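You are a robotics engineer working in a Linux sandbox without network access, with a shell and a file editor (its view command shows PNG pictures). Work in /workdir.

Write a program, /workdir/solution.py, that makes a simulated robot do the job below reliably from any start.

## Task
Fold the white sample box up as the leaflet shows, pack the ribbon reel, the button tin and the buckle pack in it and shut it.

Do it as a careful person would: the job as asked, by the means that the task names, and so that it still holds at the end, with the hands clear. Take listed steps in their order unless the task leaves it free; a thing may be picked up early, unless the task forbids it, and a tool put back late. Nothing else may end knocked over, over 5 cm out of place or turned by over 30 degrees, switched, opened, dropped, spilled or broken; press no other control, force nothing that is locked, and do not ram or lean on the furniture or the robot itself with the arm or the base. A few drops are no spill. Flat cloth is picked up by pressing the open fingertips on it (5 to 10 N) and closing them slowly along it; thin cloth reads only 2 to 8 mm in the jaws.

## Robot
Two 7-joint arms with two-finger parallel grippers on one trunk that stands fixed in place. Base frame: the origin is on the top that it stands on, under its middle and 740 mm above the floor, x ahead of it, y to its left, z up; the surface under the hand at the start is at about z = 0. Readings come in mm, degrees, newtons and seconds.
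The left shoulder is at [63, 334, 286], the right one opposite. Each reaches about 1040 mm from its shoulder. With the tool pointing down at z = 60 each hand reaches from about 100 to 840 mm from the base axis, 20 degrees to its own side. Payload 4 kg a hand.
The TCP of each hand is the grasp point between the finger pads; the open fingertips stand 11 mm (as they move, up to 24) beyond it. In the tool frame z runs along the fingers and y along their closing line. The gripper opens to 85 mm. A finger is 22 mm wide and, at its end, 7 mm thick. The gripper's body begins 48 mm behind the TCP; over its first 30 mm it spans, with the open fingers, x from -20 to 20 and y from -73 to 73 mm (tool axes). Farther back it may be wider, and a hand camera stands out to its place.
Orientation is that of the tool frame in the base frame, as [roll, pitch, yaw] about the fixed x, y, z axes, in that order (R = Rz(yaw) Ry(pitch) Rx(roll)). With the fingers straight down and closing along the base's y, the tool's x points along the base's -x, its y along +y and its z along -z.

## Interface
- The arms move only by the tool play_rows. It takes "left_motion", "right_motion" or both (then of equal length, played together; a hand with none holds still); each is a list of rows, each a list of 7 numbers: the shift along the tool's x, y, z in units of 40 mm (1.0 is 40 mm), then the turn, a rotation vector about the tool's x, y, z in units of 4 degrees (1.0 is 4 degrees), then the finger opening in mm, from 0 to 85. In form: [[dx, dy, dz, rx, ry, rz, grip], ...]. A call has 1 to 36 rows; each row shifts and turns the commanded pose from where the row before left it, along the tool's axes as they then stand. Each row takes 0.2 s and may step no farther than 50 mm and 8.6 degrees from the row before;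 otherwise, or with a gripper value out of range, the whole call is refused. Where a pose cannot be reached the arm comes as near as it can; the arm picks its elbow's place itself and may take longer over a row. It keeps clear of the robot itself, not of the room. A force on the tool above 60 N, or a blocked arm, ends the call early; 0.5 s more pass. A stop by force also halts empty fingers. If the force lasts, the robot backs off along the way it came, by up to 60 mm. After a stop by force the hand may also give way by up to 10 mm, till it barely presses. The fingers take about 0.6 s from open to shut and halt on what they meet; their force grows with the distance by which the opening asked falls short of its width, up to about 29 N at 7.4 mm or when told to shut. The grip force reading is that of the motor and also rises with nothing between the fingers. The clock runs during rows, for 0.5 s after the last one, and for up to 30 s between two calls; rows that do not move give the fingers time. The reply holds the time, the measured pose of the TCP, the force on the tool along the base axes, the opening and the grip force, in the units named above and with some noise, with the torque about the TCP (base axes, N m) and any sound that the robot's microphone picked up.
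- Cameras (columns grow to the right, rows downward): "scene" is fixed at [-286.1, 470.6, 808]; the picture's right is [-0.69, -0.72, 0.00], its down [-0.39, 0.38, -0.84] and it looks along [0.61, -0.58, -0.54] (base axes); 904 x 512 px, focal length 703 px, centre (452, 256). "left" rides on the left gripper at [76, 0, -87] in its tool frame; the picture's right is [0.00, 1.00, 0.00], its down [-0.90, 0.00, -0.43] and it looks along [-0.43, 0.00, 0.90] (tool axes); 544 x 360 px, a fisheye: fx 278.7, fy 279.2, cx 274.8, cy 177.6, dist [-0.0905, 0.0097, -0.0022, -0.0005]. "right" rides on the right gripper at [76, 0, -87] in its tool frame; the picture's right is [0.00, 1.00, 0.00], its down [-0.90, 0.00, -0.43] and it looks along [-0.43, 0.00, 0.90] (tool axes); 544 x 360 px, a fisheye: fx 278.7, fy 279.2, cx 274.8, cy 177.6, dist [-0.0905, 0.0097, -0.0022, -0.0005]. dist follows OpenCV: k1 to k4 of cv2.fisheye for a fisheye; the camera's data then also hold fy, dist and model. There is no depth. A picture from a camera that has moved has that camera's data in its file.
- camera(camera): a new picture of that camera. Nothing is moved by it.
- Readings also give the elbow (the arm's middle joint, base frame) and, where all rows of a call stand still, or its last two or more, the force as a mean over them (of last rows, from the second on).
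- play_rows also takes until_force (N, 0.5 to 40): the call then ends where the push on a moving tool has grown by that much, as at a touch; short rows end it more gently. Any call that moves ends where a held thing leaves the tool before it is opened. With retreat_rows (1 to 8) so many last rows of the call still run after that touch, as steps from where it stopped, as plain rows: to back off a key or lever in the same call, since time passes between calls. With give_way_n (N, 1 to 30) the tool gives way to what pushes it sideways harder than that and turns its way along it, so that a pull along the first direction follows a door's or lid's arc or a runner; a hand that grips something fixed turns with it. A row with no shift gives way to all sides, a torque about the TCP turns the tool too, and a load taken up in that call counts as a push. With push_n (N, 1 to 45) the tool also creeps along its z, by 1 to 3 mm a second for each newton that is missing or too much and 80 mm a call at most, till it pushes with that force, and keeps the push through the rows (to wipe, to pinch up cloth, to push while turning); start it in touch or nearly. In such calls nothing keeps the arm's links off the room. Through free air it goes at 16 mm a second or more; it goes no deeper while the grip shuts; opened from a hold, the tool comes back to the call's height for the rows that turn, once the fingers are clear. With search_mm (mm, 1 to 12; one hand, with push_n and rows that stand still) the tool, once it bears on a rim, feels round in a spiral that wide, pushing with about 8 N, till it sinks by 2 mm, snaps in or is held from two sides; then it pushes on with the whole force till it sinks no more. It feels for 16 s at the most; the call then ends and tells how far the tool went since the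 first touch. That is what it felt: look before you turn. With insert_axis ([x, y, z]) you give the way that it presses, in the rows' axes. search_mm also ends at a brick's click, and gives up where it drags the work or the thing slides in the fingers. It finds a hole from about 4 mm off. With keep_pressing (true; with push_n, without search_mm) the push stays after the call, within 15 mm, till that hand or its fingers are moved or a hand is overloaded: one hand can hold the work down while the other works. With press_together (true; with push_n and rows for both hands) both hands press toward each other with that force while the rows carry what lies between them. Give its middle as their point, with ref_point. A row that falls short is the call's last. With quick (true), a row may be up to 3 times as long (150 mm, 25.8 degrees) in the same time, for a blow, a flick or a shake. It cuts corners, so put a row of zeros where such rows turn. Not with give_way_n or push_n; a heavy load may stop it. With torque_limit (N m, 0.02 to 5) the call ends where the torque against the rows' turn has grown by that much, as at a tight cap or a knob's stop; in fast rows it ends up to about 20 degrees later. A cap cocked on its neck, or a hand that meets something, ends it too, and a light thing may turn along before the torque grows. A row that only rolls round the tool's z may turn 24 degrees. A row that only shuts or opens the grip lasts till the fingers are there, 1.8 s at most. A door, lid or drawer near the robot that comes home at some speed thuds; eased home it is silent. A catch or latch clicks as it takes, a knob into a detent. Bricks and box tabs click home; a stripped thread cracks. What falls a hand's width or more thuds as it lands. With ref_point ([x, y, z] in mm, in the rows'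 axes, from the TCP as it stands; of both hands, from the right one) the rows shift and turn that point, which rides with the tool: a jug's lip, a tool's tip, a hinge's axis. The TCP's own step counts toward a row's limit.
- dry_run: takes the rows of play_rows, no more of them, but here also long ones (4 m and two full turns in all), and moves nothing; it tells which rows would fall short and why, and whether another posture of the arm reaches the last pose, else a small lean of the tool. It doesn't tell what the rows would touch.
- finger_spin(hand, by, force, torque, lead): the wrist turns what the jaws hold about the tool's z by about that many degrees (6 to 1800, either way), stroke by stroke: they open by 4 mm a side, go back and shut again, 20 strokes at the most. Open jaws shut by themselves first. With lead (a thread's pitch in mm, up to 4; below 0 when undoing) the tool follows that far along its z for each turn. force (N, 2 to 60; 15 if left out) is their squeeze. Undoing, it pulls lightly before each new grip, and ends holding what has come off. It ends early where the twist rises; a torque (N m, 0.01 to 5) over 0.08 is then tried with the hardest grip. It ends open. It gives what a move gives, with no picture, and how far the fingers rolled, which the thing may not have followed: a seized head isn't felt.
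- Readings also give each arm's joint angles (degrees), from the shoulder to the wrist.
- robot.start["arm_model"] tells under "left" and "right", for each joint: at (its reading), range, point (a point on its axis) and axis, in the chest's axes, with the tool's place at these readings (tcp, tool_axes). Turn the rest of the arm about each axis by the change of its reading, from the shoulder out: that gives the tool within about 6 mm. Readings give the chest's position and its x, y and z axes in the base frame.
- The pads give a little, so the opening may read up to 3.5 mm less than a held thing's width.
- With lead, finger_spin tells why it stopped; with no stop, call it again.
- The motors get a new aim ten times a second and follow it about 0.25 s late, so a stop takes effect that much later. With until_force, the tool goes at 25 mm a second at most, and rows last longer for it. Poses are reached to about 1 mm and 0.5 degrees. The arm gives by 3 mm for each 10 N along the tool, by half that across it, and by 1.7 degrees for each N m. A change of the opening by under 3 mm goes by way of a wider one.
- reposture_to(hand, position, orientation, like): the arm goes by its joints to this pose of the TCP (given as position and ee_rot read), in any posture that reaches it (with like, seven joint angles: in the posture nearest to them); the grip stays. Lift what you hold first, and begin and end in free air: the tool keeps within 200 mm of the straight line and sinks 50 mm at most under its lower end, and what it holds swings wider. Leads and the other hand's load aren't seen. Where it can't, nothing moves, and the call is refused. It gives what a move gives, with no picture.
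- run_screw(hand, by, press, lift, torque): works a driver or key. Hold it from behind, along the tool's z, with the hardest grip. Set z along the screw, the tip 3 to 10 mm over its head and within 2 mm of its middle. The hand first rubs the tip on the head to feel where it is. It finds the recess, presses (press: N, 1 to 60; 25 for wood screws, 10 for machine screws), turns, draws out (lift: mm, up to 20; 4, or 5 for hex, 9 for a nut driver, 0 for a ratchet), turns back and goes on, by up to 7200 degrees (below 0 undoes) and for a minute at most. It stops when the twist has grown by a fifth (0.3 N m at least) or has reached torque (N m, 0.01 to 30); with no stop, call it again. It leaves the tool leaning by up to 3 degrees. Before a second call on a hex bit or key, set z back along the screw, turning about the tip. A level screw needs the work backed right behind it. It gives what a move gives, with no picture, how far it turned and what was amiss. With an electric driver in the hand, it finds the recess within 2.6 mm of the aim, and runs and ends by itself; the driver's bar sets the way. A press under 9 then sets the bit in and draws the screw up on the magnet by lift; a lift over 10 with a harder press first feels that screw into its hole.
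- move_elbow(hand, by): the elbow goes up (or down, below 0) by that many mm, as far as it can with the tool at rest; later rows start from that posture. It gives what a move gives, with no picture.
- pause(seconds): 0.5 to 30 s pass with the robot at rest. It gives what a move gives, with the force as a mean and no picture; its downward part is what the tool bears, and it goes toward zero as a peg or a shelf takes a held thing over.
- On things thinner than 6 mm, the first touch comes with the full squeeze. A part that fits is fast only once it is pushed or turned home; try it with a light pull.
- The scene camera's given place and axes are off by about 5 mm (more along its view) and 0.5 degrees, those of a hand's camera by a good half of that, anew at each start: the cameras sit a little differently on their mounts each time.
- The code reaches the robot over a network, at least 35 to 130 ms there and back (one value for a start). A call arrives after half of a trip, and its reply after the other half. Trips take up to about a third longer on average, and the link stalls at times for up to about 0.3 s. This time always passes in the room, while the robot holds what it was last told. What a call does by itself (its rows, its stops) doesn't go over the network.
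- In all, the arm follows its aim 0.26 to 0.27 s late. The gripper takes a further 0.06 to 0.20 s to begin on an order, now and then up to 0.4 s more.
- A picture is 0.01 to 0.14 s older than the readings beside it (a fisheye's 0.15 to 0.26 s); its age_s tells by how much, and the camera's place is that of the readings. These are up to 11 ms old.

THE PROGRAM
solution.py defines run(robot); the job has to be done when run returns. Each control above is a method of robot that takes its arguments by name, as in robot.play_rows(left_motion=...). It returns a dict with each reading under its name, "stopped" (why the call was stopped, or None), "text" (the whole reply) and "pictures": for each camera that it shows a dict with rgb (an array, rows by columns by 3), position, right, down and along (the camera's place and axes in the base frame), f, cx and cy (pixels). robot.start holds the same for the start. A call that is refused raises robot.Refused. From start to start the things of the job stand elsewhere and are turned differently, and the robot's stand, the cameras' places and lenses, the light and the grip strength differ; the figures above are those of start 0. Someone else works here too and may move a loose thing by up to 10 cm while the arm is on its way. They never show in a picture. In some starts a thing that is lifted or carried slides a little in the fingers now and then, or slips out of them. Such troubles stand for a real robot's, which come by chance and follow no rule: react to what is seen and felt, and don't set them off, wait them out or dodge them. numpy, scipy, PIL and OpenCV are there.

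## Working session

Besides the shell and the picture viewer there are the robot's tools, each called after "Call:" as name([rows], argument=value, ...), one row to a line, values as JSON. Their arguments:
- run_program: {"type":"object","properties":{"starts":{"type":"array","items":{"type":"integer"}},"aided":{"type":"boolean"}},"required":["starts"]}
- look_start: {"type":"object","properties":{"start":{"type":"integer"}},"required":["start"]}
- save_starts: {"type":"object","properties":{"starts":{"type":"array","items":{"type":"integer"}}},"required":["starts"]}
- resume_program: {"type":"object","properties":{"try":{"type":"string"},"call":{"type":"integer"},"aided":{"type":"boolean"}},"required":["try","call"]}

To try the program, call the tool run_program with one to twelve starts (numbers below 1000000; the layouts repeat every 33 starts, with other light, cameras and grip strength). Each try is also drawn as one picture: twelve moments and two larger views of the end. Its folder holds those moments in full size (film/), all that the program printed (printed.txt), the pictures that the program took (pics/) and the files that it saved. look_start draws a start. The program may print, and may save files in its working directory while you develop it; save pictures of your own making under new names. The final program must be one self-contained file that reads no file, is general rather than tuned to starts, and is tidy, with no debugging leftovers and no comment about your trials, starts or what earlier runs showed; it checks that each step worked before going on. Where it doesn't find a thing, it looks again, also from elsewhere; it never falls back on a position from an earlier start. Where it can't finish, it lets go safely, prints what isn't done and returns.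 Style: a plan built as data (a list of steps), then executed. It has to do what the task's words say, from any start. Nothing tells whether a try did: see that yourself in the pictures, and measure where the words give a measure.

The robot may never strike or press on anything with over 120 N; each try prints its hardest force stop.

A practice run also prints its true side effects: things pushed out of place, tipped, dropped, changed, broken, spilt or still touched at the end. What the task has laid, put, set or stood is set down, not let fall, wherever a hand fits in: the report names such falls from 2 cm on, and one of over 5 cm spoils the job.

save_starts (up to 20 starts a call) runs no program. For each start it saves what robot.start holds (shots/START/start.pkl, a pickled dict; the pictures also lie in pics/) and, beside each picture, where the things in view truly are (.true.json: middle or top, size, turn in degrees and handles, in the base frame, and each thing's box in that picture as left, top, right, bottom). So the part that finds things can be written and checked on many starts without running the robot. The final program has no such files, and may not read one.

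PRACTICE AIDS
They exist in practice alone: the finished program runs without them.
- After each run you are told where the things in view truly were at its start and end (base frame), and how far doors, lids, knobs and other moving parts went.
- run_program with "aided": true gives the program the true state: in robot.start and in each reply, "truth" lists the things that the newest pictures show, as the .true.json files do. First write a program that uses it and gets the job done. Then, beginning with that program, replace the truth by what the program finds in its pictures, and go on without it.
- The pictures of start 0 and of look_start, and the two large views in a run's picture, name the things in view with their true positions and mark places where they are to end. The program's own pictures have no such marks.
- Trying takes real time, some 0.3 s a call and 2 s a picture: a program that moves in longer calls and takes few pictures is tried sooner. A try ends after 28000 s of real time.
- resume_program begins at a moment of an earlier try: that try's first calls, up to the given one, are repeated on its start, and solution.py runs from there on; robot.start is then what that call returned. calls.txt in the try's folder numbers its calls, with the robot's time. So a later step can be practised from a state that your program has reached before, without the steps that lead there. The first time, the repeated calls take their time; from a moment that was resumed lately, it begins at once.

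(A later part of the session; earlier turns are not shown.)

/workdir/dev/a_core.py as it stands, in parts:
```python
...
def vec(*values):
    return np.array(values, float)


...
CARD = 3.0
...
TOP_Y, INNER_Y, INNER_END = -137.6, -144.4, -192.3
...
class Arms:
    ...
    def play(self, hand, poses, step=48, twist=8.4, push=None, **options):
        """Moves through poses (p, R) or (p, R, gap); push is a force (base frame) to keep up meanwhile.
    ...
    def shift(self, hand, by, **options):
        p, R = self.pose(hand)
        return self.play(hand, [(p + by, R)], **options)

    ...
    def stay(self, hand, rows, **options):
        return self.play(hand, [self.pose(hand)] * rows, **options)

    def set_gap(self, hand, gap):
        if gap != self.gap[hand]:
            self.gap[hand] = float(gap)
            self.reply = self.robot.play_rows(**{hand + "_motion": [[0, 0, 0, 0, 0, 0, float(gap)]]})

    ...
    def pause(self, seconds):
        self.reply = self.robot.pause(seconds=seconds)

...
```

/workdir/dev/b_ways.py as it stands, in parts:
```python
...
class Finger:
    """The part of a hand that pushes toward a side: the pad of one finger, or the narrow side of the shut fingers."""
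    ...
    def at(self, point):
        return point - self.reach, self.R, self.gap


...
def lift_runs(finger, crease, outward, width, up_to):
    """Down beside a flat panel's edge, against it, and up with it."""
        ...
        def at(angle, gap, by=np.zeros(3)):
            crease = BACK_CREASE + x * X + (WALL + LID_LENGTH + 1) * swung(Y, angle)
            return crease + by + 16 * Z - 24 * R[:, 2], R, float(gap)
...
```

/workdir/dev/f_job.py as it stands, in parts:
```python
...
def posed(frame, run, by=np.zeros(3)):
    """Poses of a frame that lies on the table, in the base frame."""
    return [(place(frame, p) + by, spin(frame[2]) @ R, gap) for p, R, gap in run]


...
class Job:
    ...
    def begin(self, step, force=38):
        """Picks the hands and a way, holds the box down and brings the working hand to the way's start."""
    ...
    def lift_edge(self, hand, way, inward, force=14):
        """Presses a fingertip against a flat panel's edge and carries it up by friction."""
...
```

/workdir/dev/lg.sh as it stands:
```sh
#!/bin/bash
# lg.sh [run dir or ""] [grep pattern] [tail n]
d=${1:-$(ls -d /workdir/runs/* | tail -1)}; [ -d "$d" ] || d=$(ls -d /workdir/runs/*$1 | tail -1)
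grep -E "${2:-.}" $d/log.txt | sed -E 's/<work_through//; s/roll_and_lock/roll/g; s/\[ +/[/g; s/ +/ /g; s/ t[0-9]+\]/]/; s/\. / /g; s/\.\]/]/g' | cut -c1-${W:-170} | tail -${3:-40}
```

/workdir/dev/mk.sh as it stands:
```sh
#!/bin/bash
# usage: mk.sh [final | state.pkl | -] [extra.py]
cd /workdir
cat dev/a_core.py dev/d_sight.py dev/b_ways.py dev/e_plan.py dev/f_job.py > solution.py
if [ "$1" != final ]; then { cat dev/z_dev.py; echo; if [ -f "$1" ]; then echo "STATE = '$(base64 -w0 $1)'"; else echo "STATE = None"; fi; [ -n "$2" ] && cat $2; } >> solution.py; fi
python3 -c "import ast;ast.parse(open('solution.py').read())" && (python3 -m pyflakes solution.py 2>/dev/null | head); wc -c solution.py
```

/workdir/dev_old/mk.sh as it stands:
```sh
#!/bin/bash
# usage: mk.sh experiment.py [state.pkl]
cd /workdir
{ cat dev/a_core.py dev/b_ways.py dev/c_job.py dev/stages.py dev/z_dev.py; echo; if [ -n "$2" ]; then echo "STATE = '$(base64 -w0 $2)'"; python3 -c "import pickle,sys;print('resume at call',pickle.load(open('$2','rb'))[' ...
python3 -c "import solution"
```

```bash
cd /workdir; cat dev/d_sight.py
```

```text
# ---------------------------------------------------------------- seeing

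CAMERAS = HANDS + ("scene",)


class View:
    """A picture as planes of lightness and colour; what the robot itself hides is NaN in them."""

    def __init__(self, camera, data, balls):
        self.camera = camera
        self.position = vec(*data["position"])
        self.axes = np.array([data[key] for key in ("right", "down", "along")])
        self.focal, self.centre = vec(data["f"], data.get("fy", data["f"])), vec(data["cx"], data["cy"])
        self.lens = data.get("dist")
        rgb = data["rgb"].astype(np.float32)
        red, green, blue = np.log(cv2.GaussianBlur(rgb, (0, 0), 1.2) + 4).transpose(2, 0, 1)
        self.light = np.log(cv2.GaussianBlur(rgb, (0, 0), 0.6).mean(2) + 4)
        self.green, self.warm, self.red = green - 0.58 * red - 0.42 * blue, red - blue, red - green
        self.plain = (np.maximum(red, green) < np.log(246)) & (self.light > np.log(60)) & (self.warm < 0.48)
        self.hidden = self.covered(balls)
        self.light[self.hidden] = np.nan

    def bent(self, angle):
        """How far from the middle, in focal lengths, a ray at this angle to the axis lands."""
        if self.lens is None:
            return np.tan(np.minimum(angle, 1.4))
        return angle * np.polyval([*self.lens[::-1], 1], np.minimum(angle, 1.3) ** 2)

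    def covered(self, balls):
        height, width = self.light.shape
        flat = (np.mgrid[1:height:3, 1:width:3][::-1].transpose(1, 2, 0) - self.centre) / self.focal
        angles = np.linspace(0, 1.3, 200)
        angle = np.interp(np.linalg.norm(flat, axis=2), self.bent(angles), angles)[..., None]
        rays = np.dstack([np.sin(angle) * unit(flat + 1e-9), np.cos(angle)]) @ self.axes
        to = balls[:, :3] - self.position
        grazing = (to ** 2).sum(1) - balls[:, 3] ** 2
        apart = grazing > 45 ** 2
        mask = (rays @ to[apart].T > np.sqrt(grazing[apart])).any(2) | (angle[..., 0] > 1.03)
        return cv2.resize(mask.astype(np.uint8), (width, height), interpolation=cv2.INTER_NEAREST) > 0

    def project(self, points, error=np.zeros(6)):
        """Pixels of points; error is the shift and turn of the camera on its mount."""
        q = ((points - self.position) @ self.axes.T - error[:3]) @ turn(error[3:])
        off_axis = np.hypot(q[..., :1], q[..., 1:2]) + 1e-9
        return self.centre + self.focal * q[..., :2] / off_axis * self.bent(np.arctan2(off_axis, q[..., 2:]))

    @staticmethod
    def read(plane, pixels):
        return cv2.remap(plane, pixels.astype(np.float32), None, cv2.INTER_LINEAR, borderValue=np.nan)


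def mean_seen(values):
    return np.nansum(values, 0) / np.maximum(np.isfinite(values).sum(0), 1)


def level_grid(middle, cells, step, z=0.0):
    """Points (x, y, 3) of a level square with so many cells each way from its middle."""
    grid = np.mgrid[-cells:cells + 1, -cells:cells + 1, :1][..., 0].transpose(1, 2, 0) * float(step)
    return grid + vec(middle[0], middle[1], z)


def match(evidence, points, weights, middle, span, yaws, step):
    """The pose within span of middle at which the weighted points gather the most evidence, and how much."""
    cells, rim = int(span / step), int(np.hypot(points[:, 0], points[:, 1]).max() / step) + 1
    scores = np.zeros((len(yaws), 2 * cells + 1, 2 * cells + 1))
    for z in np.unique(points[:, 2]):
        layer = evidence(level_grid(middle, cells + rim, step, z)).astype(np.float32)
        here = points[:, 2] == z
        for score, yaw in zip(scores, yaws):
            kernel = np.zeros((2 * rim + 1, 2 * rim + 1), np.float32)
            np.add.at(kernel, tuple(np.round(points[here] @ spin(yaw).T / step).astype(int).T[:2] + rim), weights[here])
            score += cv2.matchTemplate(layer, kernel, cv2.TM_CCORR)
    k, i, j = np.unravel_index(scores.argmax(), scores.shape)
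    return vec(middle[0] + (i - cells) * step, middle[1] + (j - cells) * step, yaws[k]), scores.max()


def pattern(outlines, band, step, z=0.0, depth=None):
    """Points in a flat shape (to some depth) that weigh 1 in all, and points round it that weigh -1."""
    grid = level_grid((0, 0), int((max(abs(o).max() for o in outlines) + band) / step) + 1, step, z)
    filled = ndimage.binary_closing(np.any([inside(o, grid) for o in outlines], 0))
    core = filled & (ndimage.distance_transform_edt(filled) * step <= (depth or np.inf))
    ring = ~filled & (ndimage.distance_transform_edt(~filled) * step <= band)
    return grid[core | ring], (core / core.sum() - ring / ring.sum())[core | ring]


THINGS = {"ribbon reel": disc(52), "button tin": disc(50), "buckle pack": oblong(42, 75)}
COLOURED = {"ribbon reel": [disc(43)], "button tin": [disc(50)],
            "buckle pack": [oblong(42, 20) + vec(0, y) for y in (-27.5, 27.5)]}
CREASES = [name for name in PANELS if name != "floor"]


def card_rim(step=7):
    """For each panel, points along its edge as cut and the direction out of the panel at each."""
    rims = {}
    for name, (*_, outline) in PANELS.items():
        corners = np.c_[outline, np.full(len(outline), CARD / 2)]
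        points, outward = [], []
        for a, b in zip(corners, np.roll(corners, -1, 0)):
            run = along(a, b, step)[1:-1]
            normal = np.cross(unit(b - a), Z)
            points += [*run]
            outward += [normal * np.sign(normal @ (a - corners.mean(0)))] * len(run)
        rims[name] = np.array(points), np.array(outward)
    tabs = rims["inner"][0]
    tabs[(tabs[:, 1] == INNER_END) & (abs(abs(tabs[:, 0]) - 53) < 18), 1] -= 2.8
    return rims


RIMS = card_rim()


class Sight:
    """Finds things in pictures.  It keeps an estimate, with its spread, of the box's pose, of the angles
    of its creases and of how each camera sits on its mount."""

    def __init__(self):
        self.state = np.zeros(3 + len(CREASES) + 6 * len(CAMERAS))
        self.spread = np.diag(np.r_[np.full(3 + len(CREASES), 0.2), [1.6, 1.6, 3.6, 0.2, 0.2, 0.25] * 2, 6, 6, 10, 0.6, 0.6, 0.6] ** 2)
        self.table_green = {}

    @property
    def box(self):
        return self.state[:3].copy()

    @property
    def angles(self):
        return dict(zip(CREASES, self.state[3:]))

    @staticmethod
    def mount(camera):
        return 3 + len(CREASES) + 6 * CAMERAS.index(camera) + np.arange(6)

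    def expect(self, index, value, doubt):
        self.state[index] = value
        self.spread[index, :] = self.spread[:, index] = 0
        self.spread[index, index] = np.square(doubt)

    def expect_box(self, pose, doubt):
        self.expect([0, 1, 2], pose, vec(doubt, doubt, doubt / 3))

    def expect_angle(self, name, angle, doubt):
        self.expect(3 + CREASES.index(name), angle, doubt)

    def learn_table_colour(self, views):
        """For each camera: the table is the greenest of the large, dull areas."""
        for camera in CAMERAS:
            green = np.concatenate([v.green[v.plain & ~v.hidden] for v in views if v.camera == camera])
            counts, edges = np.histogram(green, 200, (-0.1, 0.1))
            counts = ndimage.gaussian_filter1d(counts.astype(float), 2)
            peaks = np.flatnonzero((counts == ndimage.maximum_filter1d(counts, 9)) & (counts > 0.2 * counts.max()))
            self.table_green[camera] = edges[peaks[-1]]

    def plane(self, view, kind):
        """How much each pixel looks like a kind of thing."""
        tint = view.green - self.table_green[view.camera]
        table = view.plain & (abs(tint) < 0.014) & ~view.hidden
        usual = np.median(view.light[table]) if table.sum() > 2000 else 5.0
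        table &= view.light < usual + 0.27
        if kind == "table":
            value = table
        elif kind == "card":
            value = 1.0 * (~table & (view.light > usual + 0.05) & (view.warm < 0.42)) - table
        elif kind == "board":
            value = np.clip((usual - view.light) / 0.3, -0.5, 1) + np.clip(tint / 0.025, -1, 1)
            value[(abs(tint) > 0.07) | (view.warm > 0.48)] = 1
        elif kind == "ribbon reel":
            value = (view.red > 0.5) & (tint < -0.25) & (view.warm - view.red < 0.25)
        elif kind == "button tin":
            value = ndimage.binary_fill_holes((tint > 0.075) & (view.red < 0.03) & (abs(view.warm - 0.18) < 0.22))
        else:
            value = (view.warm < -0.1) & (tint < -0.03)
        return np.where(view.hidden, np.nan, value).astype(np.float32)

    def pixels(self, view, points):
        return view.project(points, self.state[self.mount(view.camera)])

    def silhouette(self, view, angles=()):
        """Where the box should be in a view, with some of its creases at other angles."""
        mask = np.zeros(view.light.shape, np.uint8)
        for name, (R, t) in panel_frames({**self.angles, **dict(angles)}).items():
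            border = self.pixels(view, place(self.box, BORDERS[name] @ R.T + t))
            cv2.fillPoly(mask, [np.round(border * 8).astype(np.int32)], 1, shift=3)
        return mask

    def evidence(self, views, kind, at_box=None):
        """A function that tells how much points of the room look like a kind of thing in these views;
        at_box is what the box's own pixels are to count as."""
        planes = [self.plane(view, kind) for view in views]
        for view, plane in zip(views, planes if at_box is not None else []):
            plane[cv2.dilate(self.silhouette(view), np.ones((7, 7), np.uint8)) > view.hidden] = at_box
        return lambda points: mean_seen(np.array([v.read(plane, self.pixels(v, points)) for v, plane in zip(views, planes)]))

    def find_table(self, views):
        """The table's pose, with y toward either long edge."""
        evidence = self.evidence(views, "table")
        pose, _ = match(evidence, *pattern([TABLE], 80, 16), (0, 0), 800, np.arange(0, 180, 2.0), 16)
        return match(evidence, *pattern([TABLE], 24, 6, depth=24), pose, 42, pose[2] + np.arange(-3, 3.1, 0.5), 6)

    def find_leaflet(self, views, table):
        """The pose of the middle of the leaflet's lower edge, with y the way that it leans."""
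        points, weights = pattern([oblong(LEAFLET_W, 264)], 33, 11)
        height = np.round((points[:, 1] + 132) / 33) / 9
        points = points[:, :1] * X + (height + 1 / 18)[:, None] * LEAFLET_TOP
        points[:, 2] = np.maximum(points[:, 2], 0)
        evidence = self.evidence(views, "card", -1)
        yaws = table[2] + np.r_[np.arange(-48, 49, 6), np.arange(132, 229, 6)]
        pose, _ = match(evidence, points, weights, table, 500, yaws, 12)
        return match(evidence, points, weights, pose, 25, pose[2] + np.arange(-6, 6.1, 1.5), 5)

    def find_blank(self, views, table):
        outlines = [panel[3] for panel in PANELS.values()]
        evidence = self.evidence(views, "card")
        pose, _ = match(evidence, *pattern(outlines, 24, 8, depth=40), table, 600, np.arange(0, 360, 4.0), 8)
        return match(evidence, *pattern(outlines, 12, 3, depth=12), pose, 24, pose[2] + np.arange(-4, 4.1), 3)

    def find_thing(self, views, name, middle, span, base):
        """The pose of a trimming that rests at the height base."""
        evidence, top, round_ = self.evidence(views, name), base + THING_HEIGHT, len(THINGS[name]) > 4
        yaws = [0.0] if round_ else np.arange(0, 180, 12.0)
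        pose, _ = match(evidence, *pattern(COLOURED[name], 20, 4, top), middle, span, yaws, 4)
        yaws = [0.0] if round_ else pose[2] + np.arange(-14, 15, 2)
        return match(evidence, *pattern(COLOURED[name], 8, 1, top - 6), pose, 14, yaws, 1)

    def find_board(self, views, middle):
        return match(self.evidence(views, "board"), *pattern([BOARD], 12, 3, BOARD_HEIGHT, 18), middle, 120,
                     np.arange(0, 180, 2.0), 3)

    def find_clutter(self, views, table, leaflet, board):
        """Points of the table that it is covered at, by other things than the box, the leaflet and the board."""
        grid = place(table, level_grid((0, 0), 125, 6))
        covered = self.evidence(views, "table")(grid) < 0.08
        known = (cKDTree(place(self.box, card_points({}))).query(grid)[0] < 20) | (oblong_distance(BOARD, unplace(board, grid)) < 15)
        known |= oblong_distance(oblong(LEAFLET_W, LEAFLET_HEEL[1]), unplace(leaflet, grid) - LEAFLET_HEEL / 2) < 30
        known |= np.min([segment_distance(grid, a, b) - r for a, b, r in POLE + FEET], 0) < 15
        covered &= ~known & (oblong_distance(TABLE, unplace(table, grid)) < 0)
        return grid[ndimage.binary_opening(covered, np.ones((7, 7)))]

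    def outline(self, view):
        """Where the box's outline should run in a view: a function of the state that gives its points in
        the box frame, and the direction out of the box at each, in the picture."""
        eye = unplace(self.box, view.position)
        faces, ends, owners = [], [], []
        for name, (R, t) in panel_frames(self.angles).items():
            rim, outward = RIMS[name]
            sight = rim - (eye - t) @ R
            face = rim - CARD / 2 * np.sign(sight[:, 2] * (sight * outward).sum(1))[:, None] * Z
            faces.append(face)
            ends.append(np.array([face, face + np.cross(outward, Z), face + outward]) @ R.T + t)
            owners += [name] * len(rim)
        at, ahead, out = self.pixels(view, place(self.box, np.concatenate(ends, 1)))
        normal = unit((ahead - at)[:, ::-1] * vec(1, -1) + 1e-9)
        normal *= np.sign((normal * (out - at)).sum(1))[:, None]
        beside = view.read(np.float32(self.silhouette(view)), at[:, None] + vec(-5, -3, 3.5, 6)[:, None] * normal[:, None])
        which = (beside[:, :2] > 0.5).all(1) & (beside[:, 2:] < 0.5).all(1)
        faces, owners = np.vstack(faces)[which], np.array(owners)[which]

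        def points(state):
            return np.vstack([faces[owners == name] @ R.T + t for name, (R, t) in panel_frames(dict(zip(CREASES, state[3:]))).items()])
        return points, normal[which]

    def search(self, views, span):
        """Moves the estimate, by up to span, to where the outline best parts card from table."""
        planes = [self.plane(view, "card") for view in views]
        for step in (span / 12, span / 40):
            offsets = np.mgrid[-12:13, -12:13, -6:7].reshape(3, -1).T * vec(step, step, step / 3)
            poses, score = self.box + offsets, np.zeros(len(offsets))
            for view, plane in zip(views, planes):
                points, normal = self.outline(view)
                if len(normal):
                    at = self.pixels(view, place_each(poses, points(self.state)[::3]))
                    across = (2 + 0.6 * step) * normal[::3]
                    score += np.nansum(view.read(plane, at - across) - view.read(plane, at + across), 1)
            self.expect_box(poses[score.argmax()], 1.5 * step)

    def favours(self, views, angles, rather_than):
        """From -1 to 1: how much better one set of angles than another explains the views."""
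        votes = []
        for view in views:
            sign = self.silhouette(view, angles).astype(int) - self.silhouette(view, rather_than)
            clear = cv2.erode(np.uint8(sign != 0), np.ones((5, 5), np.uint8)) > view.hidden
            votes.append((sign * self.plane(view, "card"))[clear])
        votes = np.concatenate(votes)
        return votes.sum() / (len(votes) + 200)

    def edges(self, view, reach):
        """Measures across the outline for the edge of the card.  Gives the offsets found, how they change
        with the state, and how many places were in view."""
        points, normal = self.outline(view)
        if not len(normal):
            return np.zeros(0), np.zeros((0, len(self.state))), 0

        def pixels(state):
            return view.project(place(state[:3], points(state)), state[self.mount(view.camera)])
        at = pixels(self.state)
        steps = np.arange(-reach - 2, reach + 2.1, 0.5)
        lines = np.exp(view.read(view.light, at[:, None] + steps[:, None] * normal[:, None]))
        seen = np.isfinite(lines).all(1)
        lines = np.nan_to_num(lines, nan=1.0)
        fall = (lines[:, :-4] - lines[:, 4:]) / lines.max(1, keepdims=True)
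        best = (fall * (1 - 0.5 * (steps[2:-2] / (reach + 1)) ** 2))[:, 2:-2].argmax(1) + 2
        near = best[:, None] + np.arange(-2, 3)
        peak = np.take_along_axis(fall, near, 1)
        _, slope, curve = np.polynomial.polynomial.polyfit(np.linspace(-1, 1, 5), peak.T, 2)
        summit = -slope / np.minimum(2 * curve, -1e-6)
        offset = steps[2:-2][best] + summit
        good = seen & (peak[:, 2] > 0.05) & (abs(summit) < 0.8) & (lines.min(1) > 55)
        slopes = np.zeros((len(at), len(self.state)))
        for i in np.r_[:3 + len(CREASES), self.mount(view.camera)]:
            slopes[:, i] = ((pixels(self.state + 0.1 * np.eye(len(self.state))[i]) - at) * normal).sum(1) / 0.1
        return offset[good], slopes[good], seen.sum()

    def fit(self, views):
        """Improves the estimate by the box's outline in these views.  Gives the share of the outline that
        agrees with it, and how many places of it were in view."""
        before, belief = self.state.copy(), np.linalg.inv(self.spread)
        for reach, scale in ((10, 4.0), (6, 2.0), (4, 1.0), (3, 0.7)):
            offsets, slopes, counts = zip(*[self.edges(view, reach) for view in views])
            offsets, slopes, change = np.concatenate(offsets), np.vstack(slopes), np.zeros(len(before))
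            for _ in range(6):
                misfit = offsets - slopes @ change
                weighted = slopes.T / (1 + (misfit / scale) ** 2) ** 2 / (2.5 * scale) ** 2
                knowledge = belief + weighted @ slopes
                change = np.linalg.solve(knowledge, weighted @ offsets + belief @ (before - self.state))
            self.state += change
        self.spread = np.linalg.inv(knowledge)
        return (abs(misfit) < 1.5).sum() / max(sum(counts), 1), sum(counts)
```

```bash
cd /workdir; ls runs | tail -8; W=200 dev/lg.sh 049_start33 . 400 | grep -n "roll" | head -70
```

```text
048_start47
048_start49
048_start50
048_start55
048_start64
049_start33
049_start36
050_start36
107:== roll and lock: front at call 186, box [440.9 -85.4 60.3]
119: [202] begin<roll R[-0.7 -176 46.6] F[0.7 -1.1 -0.1] g61 H38 | 
122: [205] lift_edge<roll R[1.1 -163.3 21.1] F[1 -5.5 0 ] g62 H37 | 
123: [206] lift_edge<roll R[1.5 -162.6 21.4] F[1.8 -11.7 -0.2] g63 H36 | 
124: [207] lift_edge<roll R[1.5 -136.8 67 ] F[0.3 -8.4 5.8] g63 H36 | top=29 inner=32
125: [208] roll R[-0.6 -117.8 97.3] F[-0 -0.1 0.5] g50 H37 | top=9 inner=11
126: [209] roll R[-0.3 -74.2 28.4] F[0.2 0.4 -0.1] g31 H37 | 
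127: [210] roll R[0.7 -83.8 30.1] F[0.4 -0.6 0 ] g0 H36 | 
128: [211] set_gap<roll R[0.1 -84.1 30.5] F[0.1 -0 0 ] g30 H36 | 
129: [212] roll R[0.6 -83.3 90.3] F[0.3 -0.4 0.1] g30 H38 | 
130: [213] roll R[0.2 -79.5 88.2] F[-0.3 0.1 -0 ] g0 H36 | 
131: [214] touch<roll R[-0.5 -79.7 73.7] F[0.9 -0.2 -0.3] g0 H37 | 
132: [215] stay<roll R[-0.4 -80.1 26.9] F[0.2 -0 -0 ] g0 H37 | 
133: [216] roll R[0.1 -80.2 76.1] F[-0.2 -0.1 1.1] g0 H37 | 
135:!! roll: Trouble the front has not stayed where it should
142:== roll and lock: front at call 227, box [437.8 -82.2 60.1]
153: [242] begin<roll R[-0.1 -175 47.7] F[-0.2 -0.4 1.1] g61 H37 | 
156: [245] lift_edge<roll R[0.9 -160.2 21 ] F[1.2 -3 1.4] g61 H37 | 
157: [246] lift_edge<roll R[0.7 -159 21.5] F[0.9 -8.2 2.1] g62 H35 | 
158: [247] lift_edge<roll R[0.6 -158.3 22.5] F[0.9 -11.2 3.2] g62 H37 | 
159: [248] lift_edge<roll R[0.6 -157.8 23 ] F[2.6 -11.1 3 ] g63 H36 | inner=14
160: [249] lift_edge<roll R[0.7 -157.6 22.9] F[0.3 -12.1 4.1] g63 H36 | 
161: [250] lift_edge<roll R[0.4 -127.1 62.3] F[0.4 -4.9 0.7] g61 H37 | top=32 inner=33 front=9
162: [251] roll R[1.2 -121.4 101.3] F[1.1 -1.5 0.7] g50 H36 | lfe=88 ls=86 top=22 inner=22 front=74 rfe=88
163: [252] roll R[-0.3 -74.8 31.3] F[0 -2.9 5.3] g32 H36 | lfe=90 ls=90 top=98 inner=54 front=90
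164: [253] roll R[-0.2 -80.8 32 ] F[-1.9 1.9 9.2] g22 H36 | top=86 inner=79
165: [254] roll R[-0.4 -86.4 32.6] F[-0.6 -0.9 6.5] g9 H37 | top=72 inner=108
166: [255] set_gap<roll R[-0.3 -86.4 32.8] F[0.1 -0.3 0.2] g30 H37 | top=76 inner=103
167: [256] roll R[-0.7 -87.3 89.9] F[-0.1 -0.4 -0.1] g30 H37 | 
168: [257] roll R[0.4 -79 87.8] F[-0.3 0.1 -0.1] g0 H37 | 
169: [258] touch<roll R[0.5 -78.4 77.5] F[-0.2 -0.6 0.9] g0 H36 HEARD click, click touch | top=81 inner=98
170: [259] stay<roll R[1.7 -75.8 71.5] F[-3.6 4.3 17.2] g0 H37 | top=94 inner=85
171: [260] roll R[0.8 -78.4 111.8] F[-0.3 -0.2 0.2] g0 H37 | 
```

```bash
cd /workdir; W=200 dev/lg.sh 049_start36 . 400 | awk '/== roll/{f=1} f' | head -50; echo; W=200 dev/lg.sh 050_start36 . 60
```

```text
== roll and lock: front at call 174, box [258.5 269.8 -40.7]
 [175] let_go<hold R[5.8 -62.2 41 ] F[0.4 0.1 0.6] g0 | 
 [176] let_go<hold R[3.2 -65.9 72.6] F[1 -0.3 -0.3] g0 | 
 [177] go<hover L[-12.9 71.8 126.4] F[-0 -0.1 0.3] g0 | 
 fit@180 share 0.84 n391 moved[-0.6 -1.5 0.1] sd[0.3 0.4 0.1] ERR[-0.1 -0.7 -0.6] 
 [181] come_down<hold L[-13.2 73.4 66.5] F[0.4 -1 -0.6] g0 | 
 [182] reach<come_down L[-5.4 57.9 41.1] F[0.1 0.3 0.5] g0 | 
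 [183] touch<come_down L[-4.8 57.8 29.1] F[0.9 1.1 1.5] g0 touch | 
 [184] stay<hold L[-4.4 58 28.6] F[0.9 0.1 29.3] g0 H40 | 
 [185] hold<begin L[-4.4 57.9 28.6] F[-3.3 2.2 37.1] g0 H37 | 
 [186] hold<begin L[-4.4 58 28.6] F[1.6 0.3 38.1] g0 H38 | 
 [187] go<hover R[-19.8 -176.3 137 ] F[0.2 -0.2 -0.2] g60 H39 | 
 [188] go<hover R[-20 -175.2 135.8] F[0.4 -0.5 1.1] g60 H38 | 
 fit@191 share 0.84 n365 moved[0.2 0.1 0 ] sd[0.3 0.3 0.1] ERR[0.1 -0.6 -0.6] 
 [192] begin<roll R[-20 -174.6 45.7] F[0.1 -0.6 -0.2] g60 H39 | 
 [193] reach<lift_edge R[-19.9 -171.5 25.5] F[-0.6 -0 0.2] g60 H38 | 
 [194] touch<lift_edge R[-19.5 -171.4 21.3] F[0.8 0 0.7] g60 H38 touch | 
 [195] lift_edge<roll R[-19.8 -163.4 20.8] F[0.2 -5.2 4.6] g62 H38 | 
 [196] lift_edge<roll R[-19.9 -162.8 20.5] F[-0.2 -9.6 4.3] g63 H38 | 
 [197] lift_edge<roll R[-20.1 -162.3 20.1] F[0.7 -12.5 6.7] g63 H38 | 
 [198] lift_edge<roll R[-20.2 -134.4 66.8] F[1.5 -7.1 8.4] g62 H38 | inner=47 top=20
 [199] roll R[-20 -120 98.8] F[-0 -2 0.5] g50 H38 | inner=33 top=14 front=73 lfe=88 rfe=87 rs=85
 [200] roll R[-19.6 -72.5 30.4] F[0.7 2.9 1.1] g31 H38 | inner=100 top=52 front=88
 [201] roll R[-19.7 -83 27.8] F[-0.2 4.5 0.3] g9 H38 | inner=121 top=58 rfe=90 rs=88
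 [202] set_gap<roll R[-19.8 -82.3 28.8] F[-0.3 2 0.5] g30 H38 | inner=115 top=50
 [203] roll R[-19.8 -83.5 88.1] F[0.5 0.3 0.4] g30 H38 | inner=75 top=32 front=60 rfe=87
 [204] roll R[-20.7 -79.6 88.7] F[0.1 0.5 0.5] g0 H39 | front=52
 [205] touch<roll R[-20.3 -79.2 79.9] F[0.2 0.2 0.4] g0 H38 touch | inner=85 top=35
 [206] stay<roll R[-20.2 -77 77.5] F[2.6 -3 17.5] g0 H38 | lfe=93 rfe=92
 [207] roll R[-18.7 -79.6 113.4] F[0.6 -0 -0.1] g0 H39 | inner=66 top=29 lfe=87 rfe=87
 favours -0.56
!! roll: Trouble the front has not stayed where it should
 [211] release R[-19.1 -79.3 113.4] F[-0.2 -0.2 0.1] g0 H39 | 
 [212] let_go<release L[-4.7 57.5 54 ] F[0.7 -0.5 -0.4] g0 | 
 [213] let_go<release L[-14 73.9 70.5] F[-1.2 1.1 0.6] g0 | 
 [214] park<overview L[0.5 151.8 390.8] F[-0.9 -0.3 0.5] g0 | 
 [216] park<overview R[153.8 -132.5 392.1] F[0.5 0.2 -0.4] g0 | 
 fit@218 share 0.68 n583 moved[-0.1 0.2 -0 ] sd[0.4 0.4 0.1] ERR[0 -0.4 0.4] front:0/50 inner:0/66
== roll and lock: front at call 218, box [258 268.6 -40.6]
 [219] go<hover L[-13.7 73.4 125.2] F[0.4 -0.2 -0.3] g0 | 
 fit@222 share 0.67 n499 moved[0 0.1 -0.1] sd[0.4 0.4 0.1] ERR[0 -0.3 0.3] front:0/50 top:0/29 inner:0/66
 [223] come_down<hold L[-12.5 73.4 65.6] F[0.2 0.5 -0.1] g0 | 
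 [224] reach<come_down L[-5 57 41] F[0.4 -0.8 0.7] g0 | 
 [225] reach<come_down L[-4.7 59.3 42.4] F[-0.3 -0.6 -0.1] g0 | 
 [226] touch<come_down L[-4.5 59.7 29.2] F[0.7 0.4 1.2] g0 touch | 
 [227] stay<hold L[-4.7 60 28.4] F[0.7 -0.3 29.4] g0 H38 | 
 [228] go<hover R[-20.2 -175.3 135.7] F[-0.5 -0.5 -0.4] g60 H38 | 
 fit@231 share 0.63 n363 moved[0 -0 0] sd[0.4 0.4 0.1] ERR[0 -0.3 0.4] front:0/50 top:0/29 inner:0/66
 [232] begin<roll R[-19.9 -176.2 46.7] F[0.9 0.4 -0.7] g60 H38 | 
 [233] reach<lift_edge R[-20.5 -170.8 25.7] F[0.9 -0.6 -0.1] g60 H37 | 

 [175] let_go<hold R[6.4 -61.9 40.7] F[0.6 -0.9 0.2] g0 | lfe=83 rfe=80 ls=89 lbe=84 rs=89 rbe=82 box[257 270 -41]
 [176] let_go<hold R[2.4 -65.7 72.5] F[-0.6 0.7 -0.4] g0 | 
 [177] go<hover L[-12.5 72.2 126.4] F[-0.5 -0.5 0.8] g0 | 
 fit@180 share 0.81 n387 moved[-1.8 -0.2 -0.3] sd[0.3 0.4 0.1] ERR[-0.4 -0.4 -0 ] 
 [181] come_down<hold L[-13.4 72.5 65.9] F[0.9 1.4 -0.5] g0 | 
 [182] reach<come_down L[-5.4 59.6 41.2] F[0.2 -0.5 0.6] g0 | 
 [183] touch<come_down L[-5.1 58.5 29.3] F[-1.1 -0.4 1.7] g0 touch | 
 [184] stay<hold L[-5.1 58.5 28.4] F[1.1 -0.5 30.2] g0 H38 | 
 [185] go<hover R[-20 -175.6 136.3] F[-0.1 0.4 -0.3] g60 H38 | 
 [186] go<hover R[-20 -175.5 136.2] F[-0.7 -0.4 0.3] g60 H39 | 
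 fit@189 share 0.84 n366 moved[0.1 0.3 0 ] sd[0.3 0.3 0.1] ERR[-0.3 -0.1 -0 ] 
 [190] begin<roll R[-19.9 -174.7 45.4] F[-0.7 0.8 -0.1] g60 H39 | 
 [191] reach<lift_edge R[-19.4 -171.8 25.4] F[-0.6 0.4 0.3] g60 H38 | 
 [192] reach<lift_edge R[-20 -171.1 25.5] F[0.2 -0.8 -0.1] g60 H38 | 
 [193] touch<lift_edge R[-20.1 -170.9 21.5] F[-0.3 -0.3 1.3] g60 H38 touch | 
 [194] lift_edge<roll R[-20.5 -163.2 20.8] F[-1.1 -6.3 3.1] g62 H38 | 
 [195] lift_edge<roll R[-20.6 -162.3 20.2] F[0.5 -12 5.7] g63 H39 | 
 [196] lift_edge<roll R[-20.5 -136.2 65.9] F[1.4 -8.5 8.5] g63 H38 | inner=42 top=22
 [197] pause<roll R[-20.6 -135.3 66.5] F[0.9 -7.3 7.2] g62 H38 | inner=44
 [198] roll R[-20.6 -209 24.2] F[-0.5 -0.7 3.3] g0 H38 | inner=20 top=8
 [199] roll R[-19.3 -201.5 26.2] F[-0.4 -0.3 0.6] g0 H38 | 
 [200] roll R[-19.5 -198 43.4] F[0.5 -2.4 0.1] g0 H38 | inner=23 top=10 front=4
 [201] roll R[-20.6 -192.3 59.6] F[0.4 -0.6 0.5] g0 H38 | inner=20 top=8 front=-0
 [202] roll R[-20 -182 72.8] F[0.1 0.1 -0.3] g0 H38 | 
 [203] roll R[-19.5 -168.8 86.4] F[0.4 -1 1.1] g0 H38 | 
 [204] roll R[-20.1 -153.3 96.7] F[-0.3 0.2 -0.5] g0 H38 | 
 [205] roll R[-20.3 -135 104.5] F[-0.1 0.2 -0.2] g0 H38 | 
 [206] roll R[-20.3 -115.9 109.3] F[0.8 0.3 0 ] g0 H38 | 
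 [207] roll R[-19.4 -123.8 101.5] F[0.1 0.9 0 ] g50 H40 | 
 [208] roll R[-20.4 -102.4 97.4] F[0.7 0.5 0 ] g50 H39 | 
 [209] roll R[-19.9 -88.6 88.2] F[0.5 0.5 -0.6] g50 H38 | 
 [210] roll R[-19.4 -78.9 79.2] F[-0.4 -0.2 0 ] g50 H37 | 
 [211] roll R[-20.6 -75.8 67.2] F[-0.1 -0.8 0.2] g50 H38 | 
 [212] roll R[-19.6 -75.9 59.7] F[-0.3 -0.4 0 ] g46 H38 | 
 [213] roll R[-19.9 -75.1 52.8] F[0.5 0.6 0.1] g42 H38 | 
 [214] roll R[-20.1 -75.4 46.5] F[-0.5 0.6 0.5] g34 H39 | 
 [215] roll R[-19.7 -75.9 40.2] F[-0.8 -0.6 -0.4] g32 H39 | 
 [216] roll R[-20.7 -73.9 30.2] F[0.3 -0.7 -0.4] g32 H39 | 
 [217] roll R[-19.4 -79.9 29.6] F[0 -0.5 0.3] g19 H38 | 
 [218] roll R[-19.7 -82.6 29.8] F[-0.1 1.3 0.5] g10 H39 | 
 [219] roll R[-20.3 -83.6 30 ] F[0.4 0.5 -0.4] g0 H38 | 
```

View /workdir/start0/pics/000_scene.png

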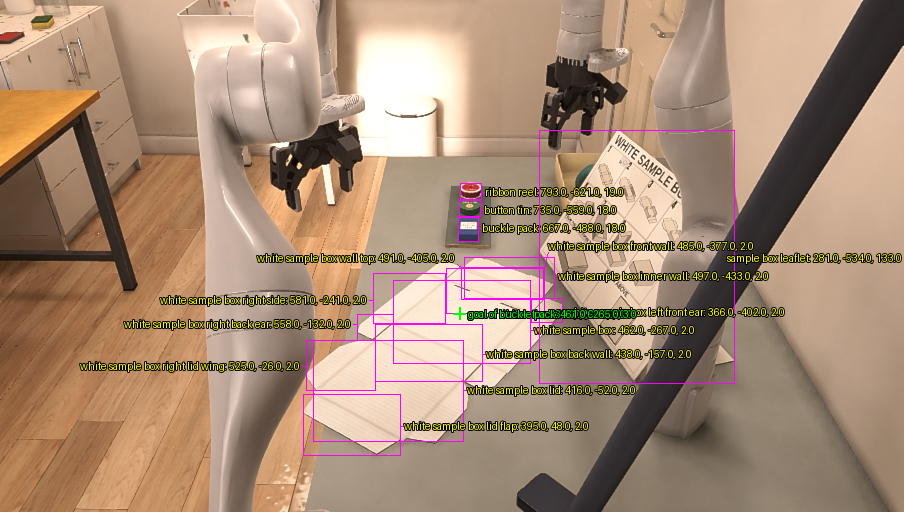

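```bash
cd /workdir; cat > dev/y2.py <<'EOF'
def roll(job, step):
    arms = job.arms
    hand, way = job.begin(step)
    x = way.runs["near"][0][0][0]; roll = 90 if np.allclose(Finger(Y, 90, 4.5, 60).R, way.start[1]) else -90
    crease = vec(x, (TOP_Y + INNER_Y) / 2, CARD / 2)
    wide = Finger(Y, roll, 4.5, 60)
    way.runs.update(lift_runs(wide, crease, -Y, crease[1] - INNER_END, 42))
    def run(*points):
        return posed(job.box, [Finger(Y, roll, back, gap, foremost=True).at(vec(x, y, z)) for y, z, back, gap in points])
    job.lift_edge(hand, way, Y)
    for pose in posed(job.box, [wide.at(vec(x, y, z)) for y, z in ((-163, 35), (-150, 35), (-143, 36), (-132, 51), (-110, 67), (-82, 70), (-64, 65))]):
        arms.play(hand, [pose])
    arms.pause(3)
    arms.play(hand, posed(job.box, [wide.at(vec(x, y, z)) for y, z in ((-82, 74), (-110, 80), (-135, 100), (-140, 110))]))
    arms.play(hand, run((-150, 110, 10, 28), (-150, 50, 10, 28)))
    for pose in run((-132, 50, 10, 28), (-118, 57, 10, 28), (-103, 62, 10, 28), (-90, 63, 8, 28), (-80, 62, 5, 28), (-70, 60, 0, 28), (-66, 54, 0, 25), (-67, 44, 0, 22),
                    (-72, 34, 0, 17), (-76, 24, 0, 12), (-79, 16, 0, 8), (-80, 8, 0, 6)):
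        arms.play(hand, [pose])
    arms.set_gap(hand, 30)
    arms.shift(hand, 60 * Z)
    raise SystemExit
Job.roll_and_lock = roll
EOF
dev/mk.sh tmp/s36_174.pkl dev/y2.py
```

```text
203474 solution.py
```

Call:
resume_program(try="049_start36", call=174, aided=true)

```text
start 36: the program ran to its end; ended at 304 s after 46 calls; force stops 0; side effects: trim box is still touched; trim box inner is still touched; picture: runs/051_start36/film.png
truly, at the start (base frame, mm): white sample box middle [295.0, 423.0, 2.0], turned 140.0 degrees; ribbon reel middle [529.0, 639.0, 19.0], turned -120.0 degrees; white sample box inside top [294.0, 422.0, 3.0], turned 140.0 degrees; button tin middle [602.0, 596.0, 18.0], turned -120.0 degrees; buckle pack middle [687.0, 546.0, 18.0], turned -120.0 degrees; white sample box inner wall middle [404.0, 552.0, 2.0], turned to -0.0 degrees (shut 90.0, open 0.0); white sample box wall top middle [386.0, 531.0, 2.0], turned to -0.0 degrees (shut 90.0, open 0.0); sample box leaflet middle [533.0, 175.0, 133.0], turned -138.0 degrees; white sample box front wall middle [368.0, 509.0, 2.0], turned to -0.0 degrees (shut 90.0, open 0.0); white sample box left front ear middle [461.0, 430.0, 2.0], turned to -0.0 degrees (shut 90.0, open 0.0); trimmings board middle [611.0, 591.0, 5.0], turned -120.0 degrees; white sample box right front ear middle [274.0, 588.0, 2.0], turned to -0.0 degrees (shut 90.0, open 0.0); white sample box left lid wing middle [237.0, 181.0, 2.0], turned to 0.0 degrees (shut 90.0, open 0.0); white sample box left side middle [388.0, 344.0, 2.0], turned to 0.0 degrees (shut 90.0, open 0.0); white sample box left back ear middle [316.0, 259.0, 2.0], turned to 0.0 degrees (shut 90.0, open 0.0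); white sample box right side middle [202.0, 502.0, 2.0], turned to 0.0 degrees (shut 90.0, open 0.0)
truly, at the end (base frame, mm): white sample box middle [257.0, 272.0, 1.0], turned -41.0 degrees; ribbon reel middle [529.0, 639.0, 19.0], turned -120.0 degrees; white sample box inside top [259.0, 273.0, 3.0], turned -41.0 degrees; button tin middle [602.0, 596.0, 18.0], turned -120.0 degrees; buckle pack middle [687.0, 546.0, 18.0], turned -120.0 degrees; white sample box inner wall middle [192.0, 197.0, 73.0], turned to 56.9 degrees (shut 90.0, open 0.0); white sample box back wall middle [331.0, 357.0, 2.0], turned to 0.5 degrees (shut 90.0, open 0.0); white sample box wall top middle [183.0, 187.0, 49.0], turned to 6.8 degrees (shut 90.0, open 0.0); white sample box left back ear middle [262.0, 383.0, 29.0], turned to 84.0 degrees (shut 90.0, open 0.0); white sample box right back ear middle [368.0, 291.0, 29.0], turned to 82.0 degrees (shut 90.0, open 0.0); white sample box front wall middle [192.0, 197.0, 24.0], turned to 60.8 degrees (shut 90.0, open 0.0); white sample box left front ear middle [149.0, 253.0, 29.0], turned to 85.9 degrees (shut 90.0, open 0.0); white sample box left side middle [184.0, 336.0, 27.0], turned to 86.3 degrees (shut 90.0, open 0.0); white sample box right front ear middle [254.0, 161.0, 30.0], turned to 84.9 degrees (shut 90.0, open 0.0); white sample box right side middle [332.0, 207.0, 27.0], turned to 84.6 degrees (shut 90.0, open 0.0); white sample box lid middle [402.0, 437.0, 2.0], turned to -0.6 degrees (shut 90.0, open 0.0)
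truly, parts that move: white sample box inner wall turns from 90 (shut) to 0 (open) degrees: -0 at the start, -0 to 100.6 on the way, 56.9 at the end; white sample box wall top turns from 90 (shut) to 0 (open) degrees: -0 at the start, -0 to 18.4 on the way, 6.8 at the end; white sample box front wall turns from 90 (shut) to 0 (open) degrees: -0 at the start, -0.3 to 90.6 on the way, 60.8 at the end; white sample box left front ear turns from 90 (shut) to 0 (open) degrees: -0 at the start, -0 to 91.8 on the way, 85.9 at the end; white sample box right front ear turns from 90 (shut) to 0 (open) degrees: -0 at the start, -0 to 91 on the way, 84.9 at the end; white sample box left lid wing turns from 90 (shut) to 0 (open) degrees: 0 at the start, 0 to 0 on the way, 0 at the end; white sample box left side turns from 90 (shut) to 0 (open) degrees: 0 at the start, 0 to 89.2 on the way, 86.3 at the end; white sample box left back ear turns from 90 (shut) to 0 (open) degrees: 0 at the start, 0 to 84.1 on the way, 84 at the end
calls 220 t304 cpu5 slides 0 maxerr 0.3
```

```bash
cd /workdir; dev/lg.sh "" . 28
```

```text
 [193] lift_edge<roll R[-20.6 -163.5 20.9] F[-0.8 -6.1 4.4] g62 H39 | 
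 [194] lift_edge<roll R[-20.6 -162.8 20.4] F[-0.1 -9.4 2.4] g62 H39 | 
 [195] lift_edge<roll R[-20.5 -162.2 19.9] F[0.7 -13.2 4.1] g63 H39 | 
 [196] lift_edge<roll R[-20.7 -147.8 56.6] F[0 -14 7.2] g64 H37 | inner=26 top=18
 [197] roll R[-20.7 -132.8 64.3] F[2.8 -13.4 22.4] g65 H38 | inner=59 top=8
 [198] roll R[-18.8 -118.3 45.8] F[-0.9 -4.2 1.3] g61 H38 | inner=62 top=16 front=5
 [199] roll R[-18.8 -114.3 55.7] F[0.5 -4.5 -1 ] g61 H39 | inner=54 front=16
 [200] roll R[-19 -102.9 73.1] F[3 -4.3 0.7] g61 H39 | inner=47 top=13 front=35 rs=87
 [201] roll R[-20.7 -80.5 89.2] F[1.2 -3.2 1.7] g61 H39 | inner=40 top=11 front=59 lfe=86 rfe=85 ls=87 rs=85
 [202] roll R[-20.9 -53.3 92.8] F[1.4 -1.2 3.4] g61 H39 | front=81 lfe=89 rfe=88
 [203] roll R[-20.9 -37 86.3] F[0.2 -6 4.9] g62 H38 | inner=52 top=17 front=91 lfe=91 rfe=91
 [204] pause<roll R[-20.9 -36.8 86.3] F[0.3 -5.4 4.6] g62 H39 | 
 [205] roll R[-18.7 -111.2 129.1] F[0.1 -0.2 -0.1] g60 H39 | inner=29 top=6 front=49 lfe=85 rfe=83
 [206] roll R[-20.8 -166.3 71.1] F[-0.1 0.2 0.9] g28 H39 | 
 [207] roll R[-20.3 -150.5 71.8] F[-0.4 -2.3 3.5] g28 H39 | inner=35 top=8 front=52
 [208] roll R[-19.7 -135.8 76.6] F[0.3 -1.5 1.3] g28 H38 | inner=33 front=66 lfe=87 rfe=86
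 [209] roll R[-19.7 -121 83 ] F[-1.1 -1.9 0.3] g28 H38 | front=78 lfe=88 rfe=88
 [210] roll R[-20 -107.5 84.4] F[0.4 -1.7 1.1] g28 H39 | front=89 rfe=89
 [211] roll R[-20.1 -96.7 84.7] F[1.5 -3.2 2 ] g29 H39 | inner=36 top=11 front=90 lfe=91
 [212] roll R[-20.4 -83.7 84.3] F[-1.1 -3.9 2.4] g30 H38 | inner=44 top=14
 [213] roll R[-20.3 -76.8 79.8] F[-0.9 -0.1 4.6] g29 H38 | inner=49
 [214] roll R[-20.6 -78.2 71.6] F[0.4 -4.1 11.9] g27 H39 | inner=52
 [215] roll R[-20.8 -78 65.6] F[0.2 -2.2 19.9] g30 H38 | inner=60 top=17 rfe=91
 [216] roll R[-20.7 -82.8 42 ] F[-2.7 -0.2 11 ] g35 H39 | inner=101 top=15 front=85 lfe=89 rfe=89
 [217] roll R[-20.7 -82.8 42 ] F[-2.9 -1.2 14.4] g35 H38 | 
 [218] roll R[-20.6 -79.5 42 ] F[-2.6 -0.3 27.3] g36 H38 | inner=97 front=88
 [219] set_gap<roll R[-20.6 -78 49.7] F[0.3 -1.1 2.5] g37 H39 STOP stopped in row 1 (right hand): the held thing left the tool; the commanded pose is now the measured one
 [220] roll R[-19.9 -78.1 106.5] F[-0.4 -1 0.9] g30 H38 | inner=57 top=7 front=61 lfe=86 rfe=85
```

```bash
cd /workdir; cat > dev/y3.py <<'EOF'
def roll(job, step):
    arms = job.arms
    hand, way = job.begin(step)
    x = way.runs["near"][0][0][0]; roll = 90 if np.allclose(Finger(Y, 90, 4.5, 60).R, way.start[1]) else -90
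    crease = vec(x, (TOP_Y + INNER_Y) / 2, CARD / 2)
    wide = Finger(Y, roll, 4.5, 60)
    way.runs.update(lift_runs(wide, crease, -Y, crease[1] - INNER_END, 60))
    def run(*points):
        return posed(job.box, [Finger(Y, roll, back, gap, foremost=True).at(vec(x, y, z)) for y, z, back, gap in points])
    job.lift_edge(hand, way, Y)
    for pose in posed(job.box, [wide.at(vec(x, y, z)) for y, z in ((-157, 44), (-148, 40), (-142, 36), (-132, 51), (-110, 67), (-82, 70), (-72, 68))]):
        arms.play(hand, [pose])
    arms.pause(3)
    arms.play(hand, posed(job.box, [wide.at(vec(x, y, z)) for y, z in ((-82, 74), (-110, 80), (-135, 100), (-140, 110))]))
    arms.play(hand, run((-150, 110, 10, 0), (-150, 66, 10, 0)))
    arms.play(hand, run((-131, 72, 10, 0), (-112, 78, 10, 0), (-94, 80, 12, 0), (-80, 76, 15, 0)))
    for pose in run((-66, 68, 20, 0), (-62, 62, 15, 0), (-62, 62, 8, 34), (-62, 56, 8, 34), (-63, 48, 6, 30), (-68, 40, 3, 24), (-74, 32, 0, 17), (-78, 24, 0, 12), (-80, 20, 0, 5)):
        arms.play(hand, [pose])
    for f in (15, 25, 35, 44, 44):
        arms.stay(hand, 5, push=-f * Z)
        if arms.pose(hand)[0][2] < 31: break
    arms.set_gap(hand, 30)
    arms.shift(hand, 60 * Z)
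    raise SystemExit
Job.roll_and_lock = roll
EOF
dev/mk.sh tmp/s36_174.pkl dev/y3.py
```

```text
203613 solution.py
```

Call:
resume_program(try="049_start36", call=174, aided=true)

```text
start 36: the program ran to its end; ended at 313 s after 51 calls; force stops 2, the hardest at 80 N; side effects: trim box is still touched; trim box inner is still touched; picture: runs/052_start36/film.png
truly, at the start (base frame, mm): white sample box middle [295.0, 423.0, 2.0], turned 140.0 degrees; ribbon reel middle [529.0, 639.0, 19.0], turned -120.0 degrees; white sample box inside top [294.0, 422.0, 3.0], turned 140.0 degrees; button tin middle [602.0, 596.0, 18.0], turned -120.0 degrees; buckle pack middle [687.0, 546.0, 18.0], turned -120.0 degrees; white sample box inner wall middle [404.0, 552.0, 2.0], turned to -0.0 degrees (shut 90.0, open 0.0); white sample box wall top middle [386.0, 531.0, 2.0], turned to -0.0 degrees (shut 90.0, open 0.0); sample box leaflet middle [533.0, 175.0, 133.0], turned -138.0 degrees; white sample box front wall middle [368.0, 509.0, 2.0], turned to -0.0 degrees (shut 90.0, open 0.0); white sample box left front ear middle [461.0, 430.0, 2.0], turned to -0.0 degrees (shut 90.0, open 0.0); trimmings board middle [611.0, 591.0, 5.0], turned -120.0 degrees; white sample box right front ear middle [274.0, 588.0, 2.0], turned to -0.0 degrees (shut 90.0, open 0.0); white sample box left lid wing middle [237.0, 181.0, 2.0], turned to 0.0 degrees (shut 90.0, open 0.0); white sample box left side middle [388.0, 344.0, 2.0], turned to 0.0 degrees (shut 90.0, open 0.0); white sample box left back ear middle [316.0, 259.0, 2.0], turned to 0.0 degrees (shut 90.0, open 0.0); white sample box right side middle [202.0, 502.0, 2.0], turned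 to 0.0 degrees (shut 90.0, open 0.0)
truly, at the end (base frame, mm): white sample box middle [259.0, 274.0, 2.0], turned -41.0 degrees; ribbon reel middle [529.0, 639.0, 19.0], turned -120.0 degrees; white sample box inside top [261.0, 275.0, 3.0], turned -41.0 degrees; button tin middle [602.0, 596.0, 18.0], turned -120.0 degrees; buckle pack middle [687.0, 546.0, 18.0], turned -120.0 degrees; white sample box inner wall middle [188.0, 192.0, 65.0], turned to 71.3 degrees (shut 90.0, open 0.0); white sample box back wall middle [333.0, 359.0, 2.0], turned to 0.0 degrees (shut 90.0, open 0.0); white sample box left back ear middle [265.0, 384.0, 27.0], turned to 84.0 degrees (shut 90.0, open 0.0); white sample box right back ear middle [368.0, 295.0, 27.0], turned to 82.0 degrees (shut 90.0, open 0.0); white sample box wall top middle [179.0, 182.0, 42.0], turned to 8.8 degrees (shut 90.0, open 0.0); white sample box front wall middle [191.0, 196.0, 21.0], turned to 47.8 degrees (shut 90.0, open 0.0); white sample box left front ear middle [154.0, 255.0, 27.0], turned to 87.8 degrees (shut 90.0, open 0.0); white sample box left side middle [187.0, 337.0, 27.0], turned to 90.8 degrees (shut 90.0, open 0.0); white sample box right side middle [332.0, 211.0, 27.0], turned to 90.8 degrees (shut 90.0, open 0.0); white sample box right front ear middle [254.0, 167.0, 27.0], turned to 87.8 degrees (shut 90.0, open 0.0); white sample box lid middle [404.0, 439.0, 2.0], turned to -0.0 degrees (shut 90.0, open 0.0)
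truly, parts that move: white sample box inner wall turns from 90 (shut) to 0 (open) degrees: -0 at the start, -0 to 107.7 on the way, 71.3 at the end; white sample box wall top turns from 90 (shut) to 0 (open) degrees: -0 at the start, -0 to 20.6 on the way, 8.8 at the end; white sample box front wall turns from 90 (shut) to 0 (open) degrees: -0 at the start, -0.1 to 88.8 on the way, 47.8 at the end; white sample box left front ear turns from 90 (shut) to 0 (open) degrees: -0 at the start, -0 to 112.9 on the way, 87.8 at the end; white sample box right front ear turns from 90 (shut) to 0 (open) degrees: -0 at the start, -0 to 111.4 on the way, 87.8 at the end; white sample box left lid wing turns from 90 (shut) to 0 (open) degrees: 0 at the start, 0 to 0 on the way, 0 at the end; white sample box left side turns from 90 (shut) to 0 (open) degrees: 0 at the start, 0 to 91 on the way, 90.8 at the end; white sample box left back ear turns from 90 (shut) to 0 (open) degrees: 0 at the start, 0 to 84.1 on the way, 84 at the end
calls 225 t313 cpu5 slides 0 maxerr 0.7
```

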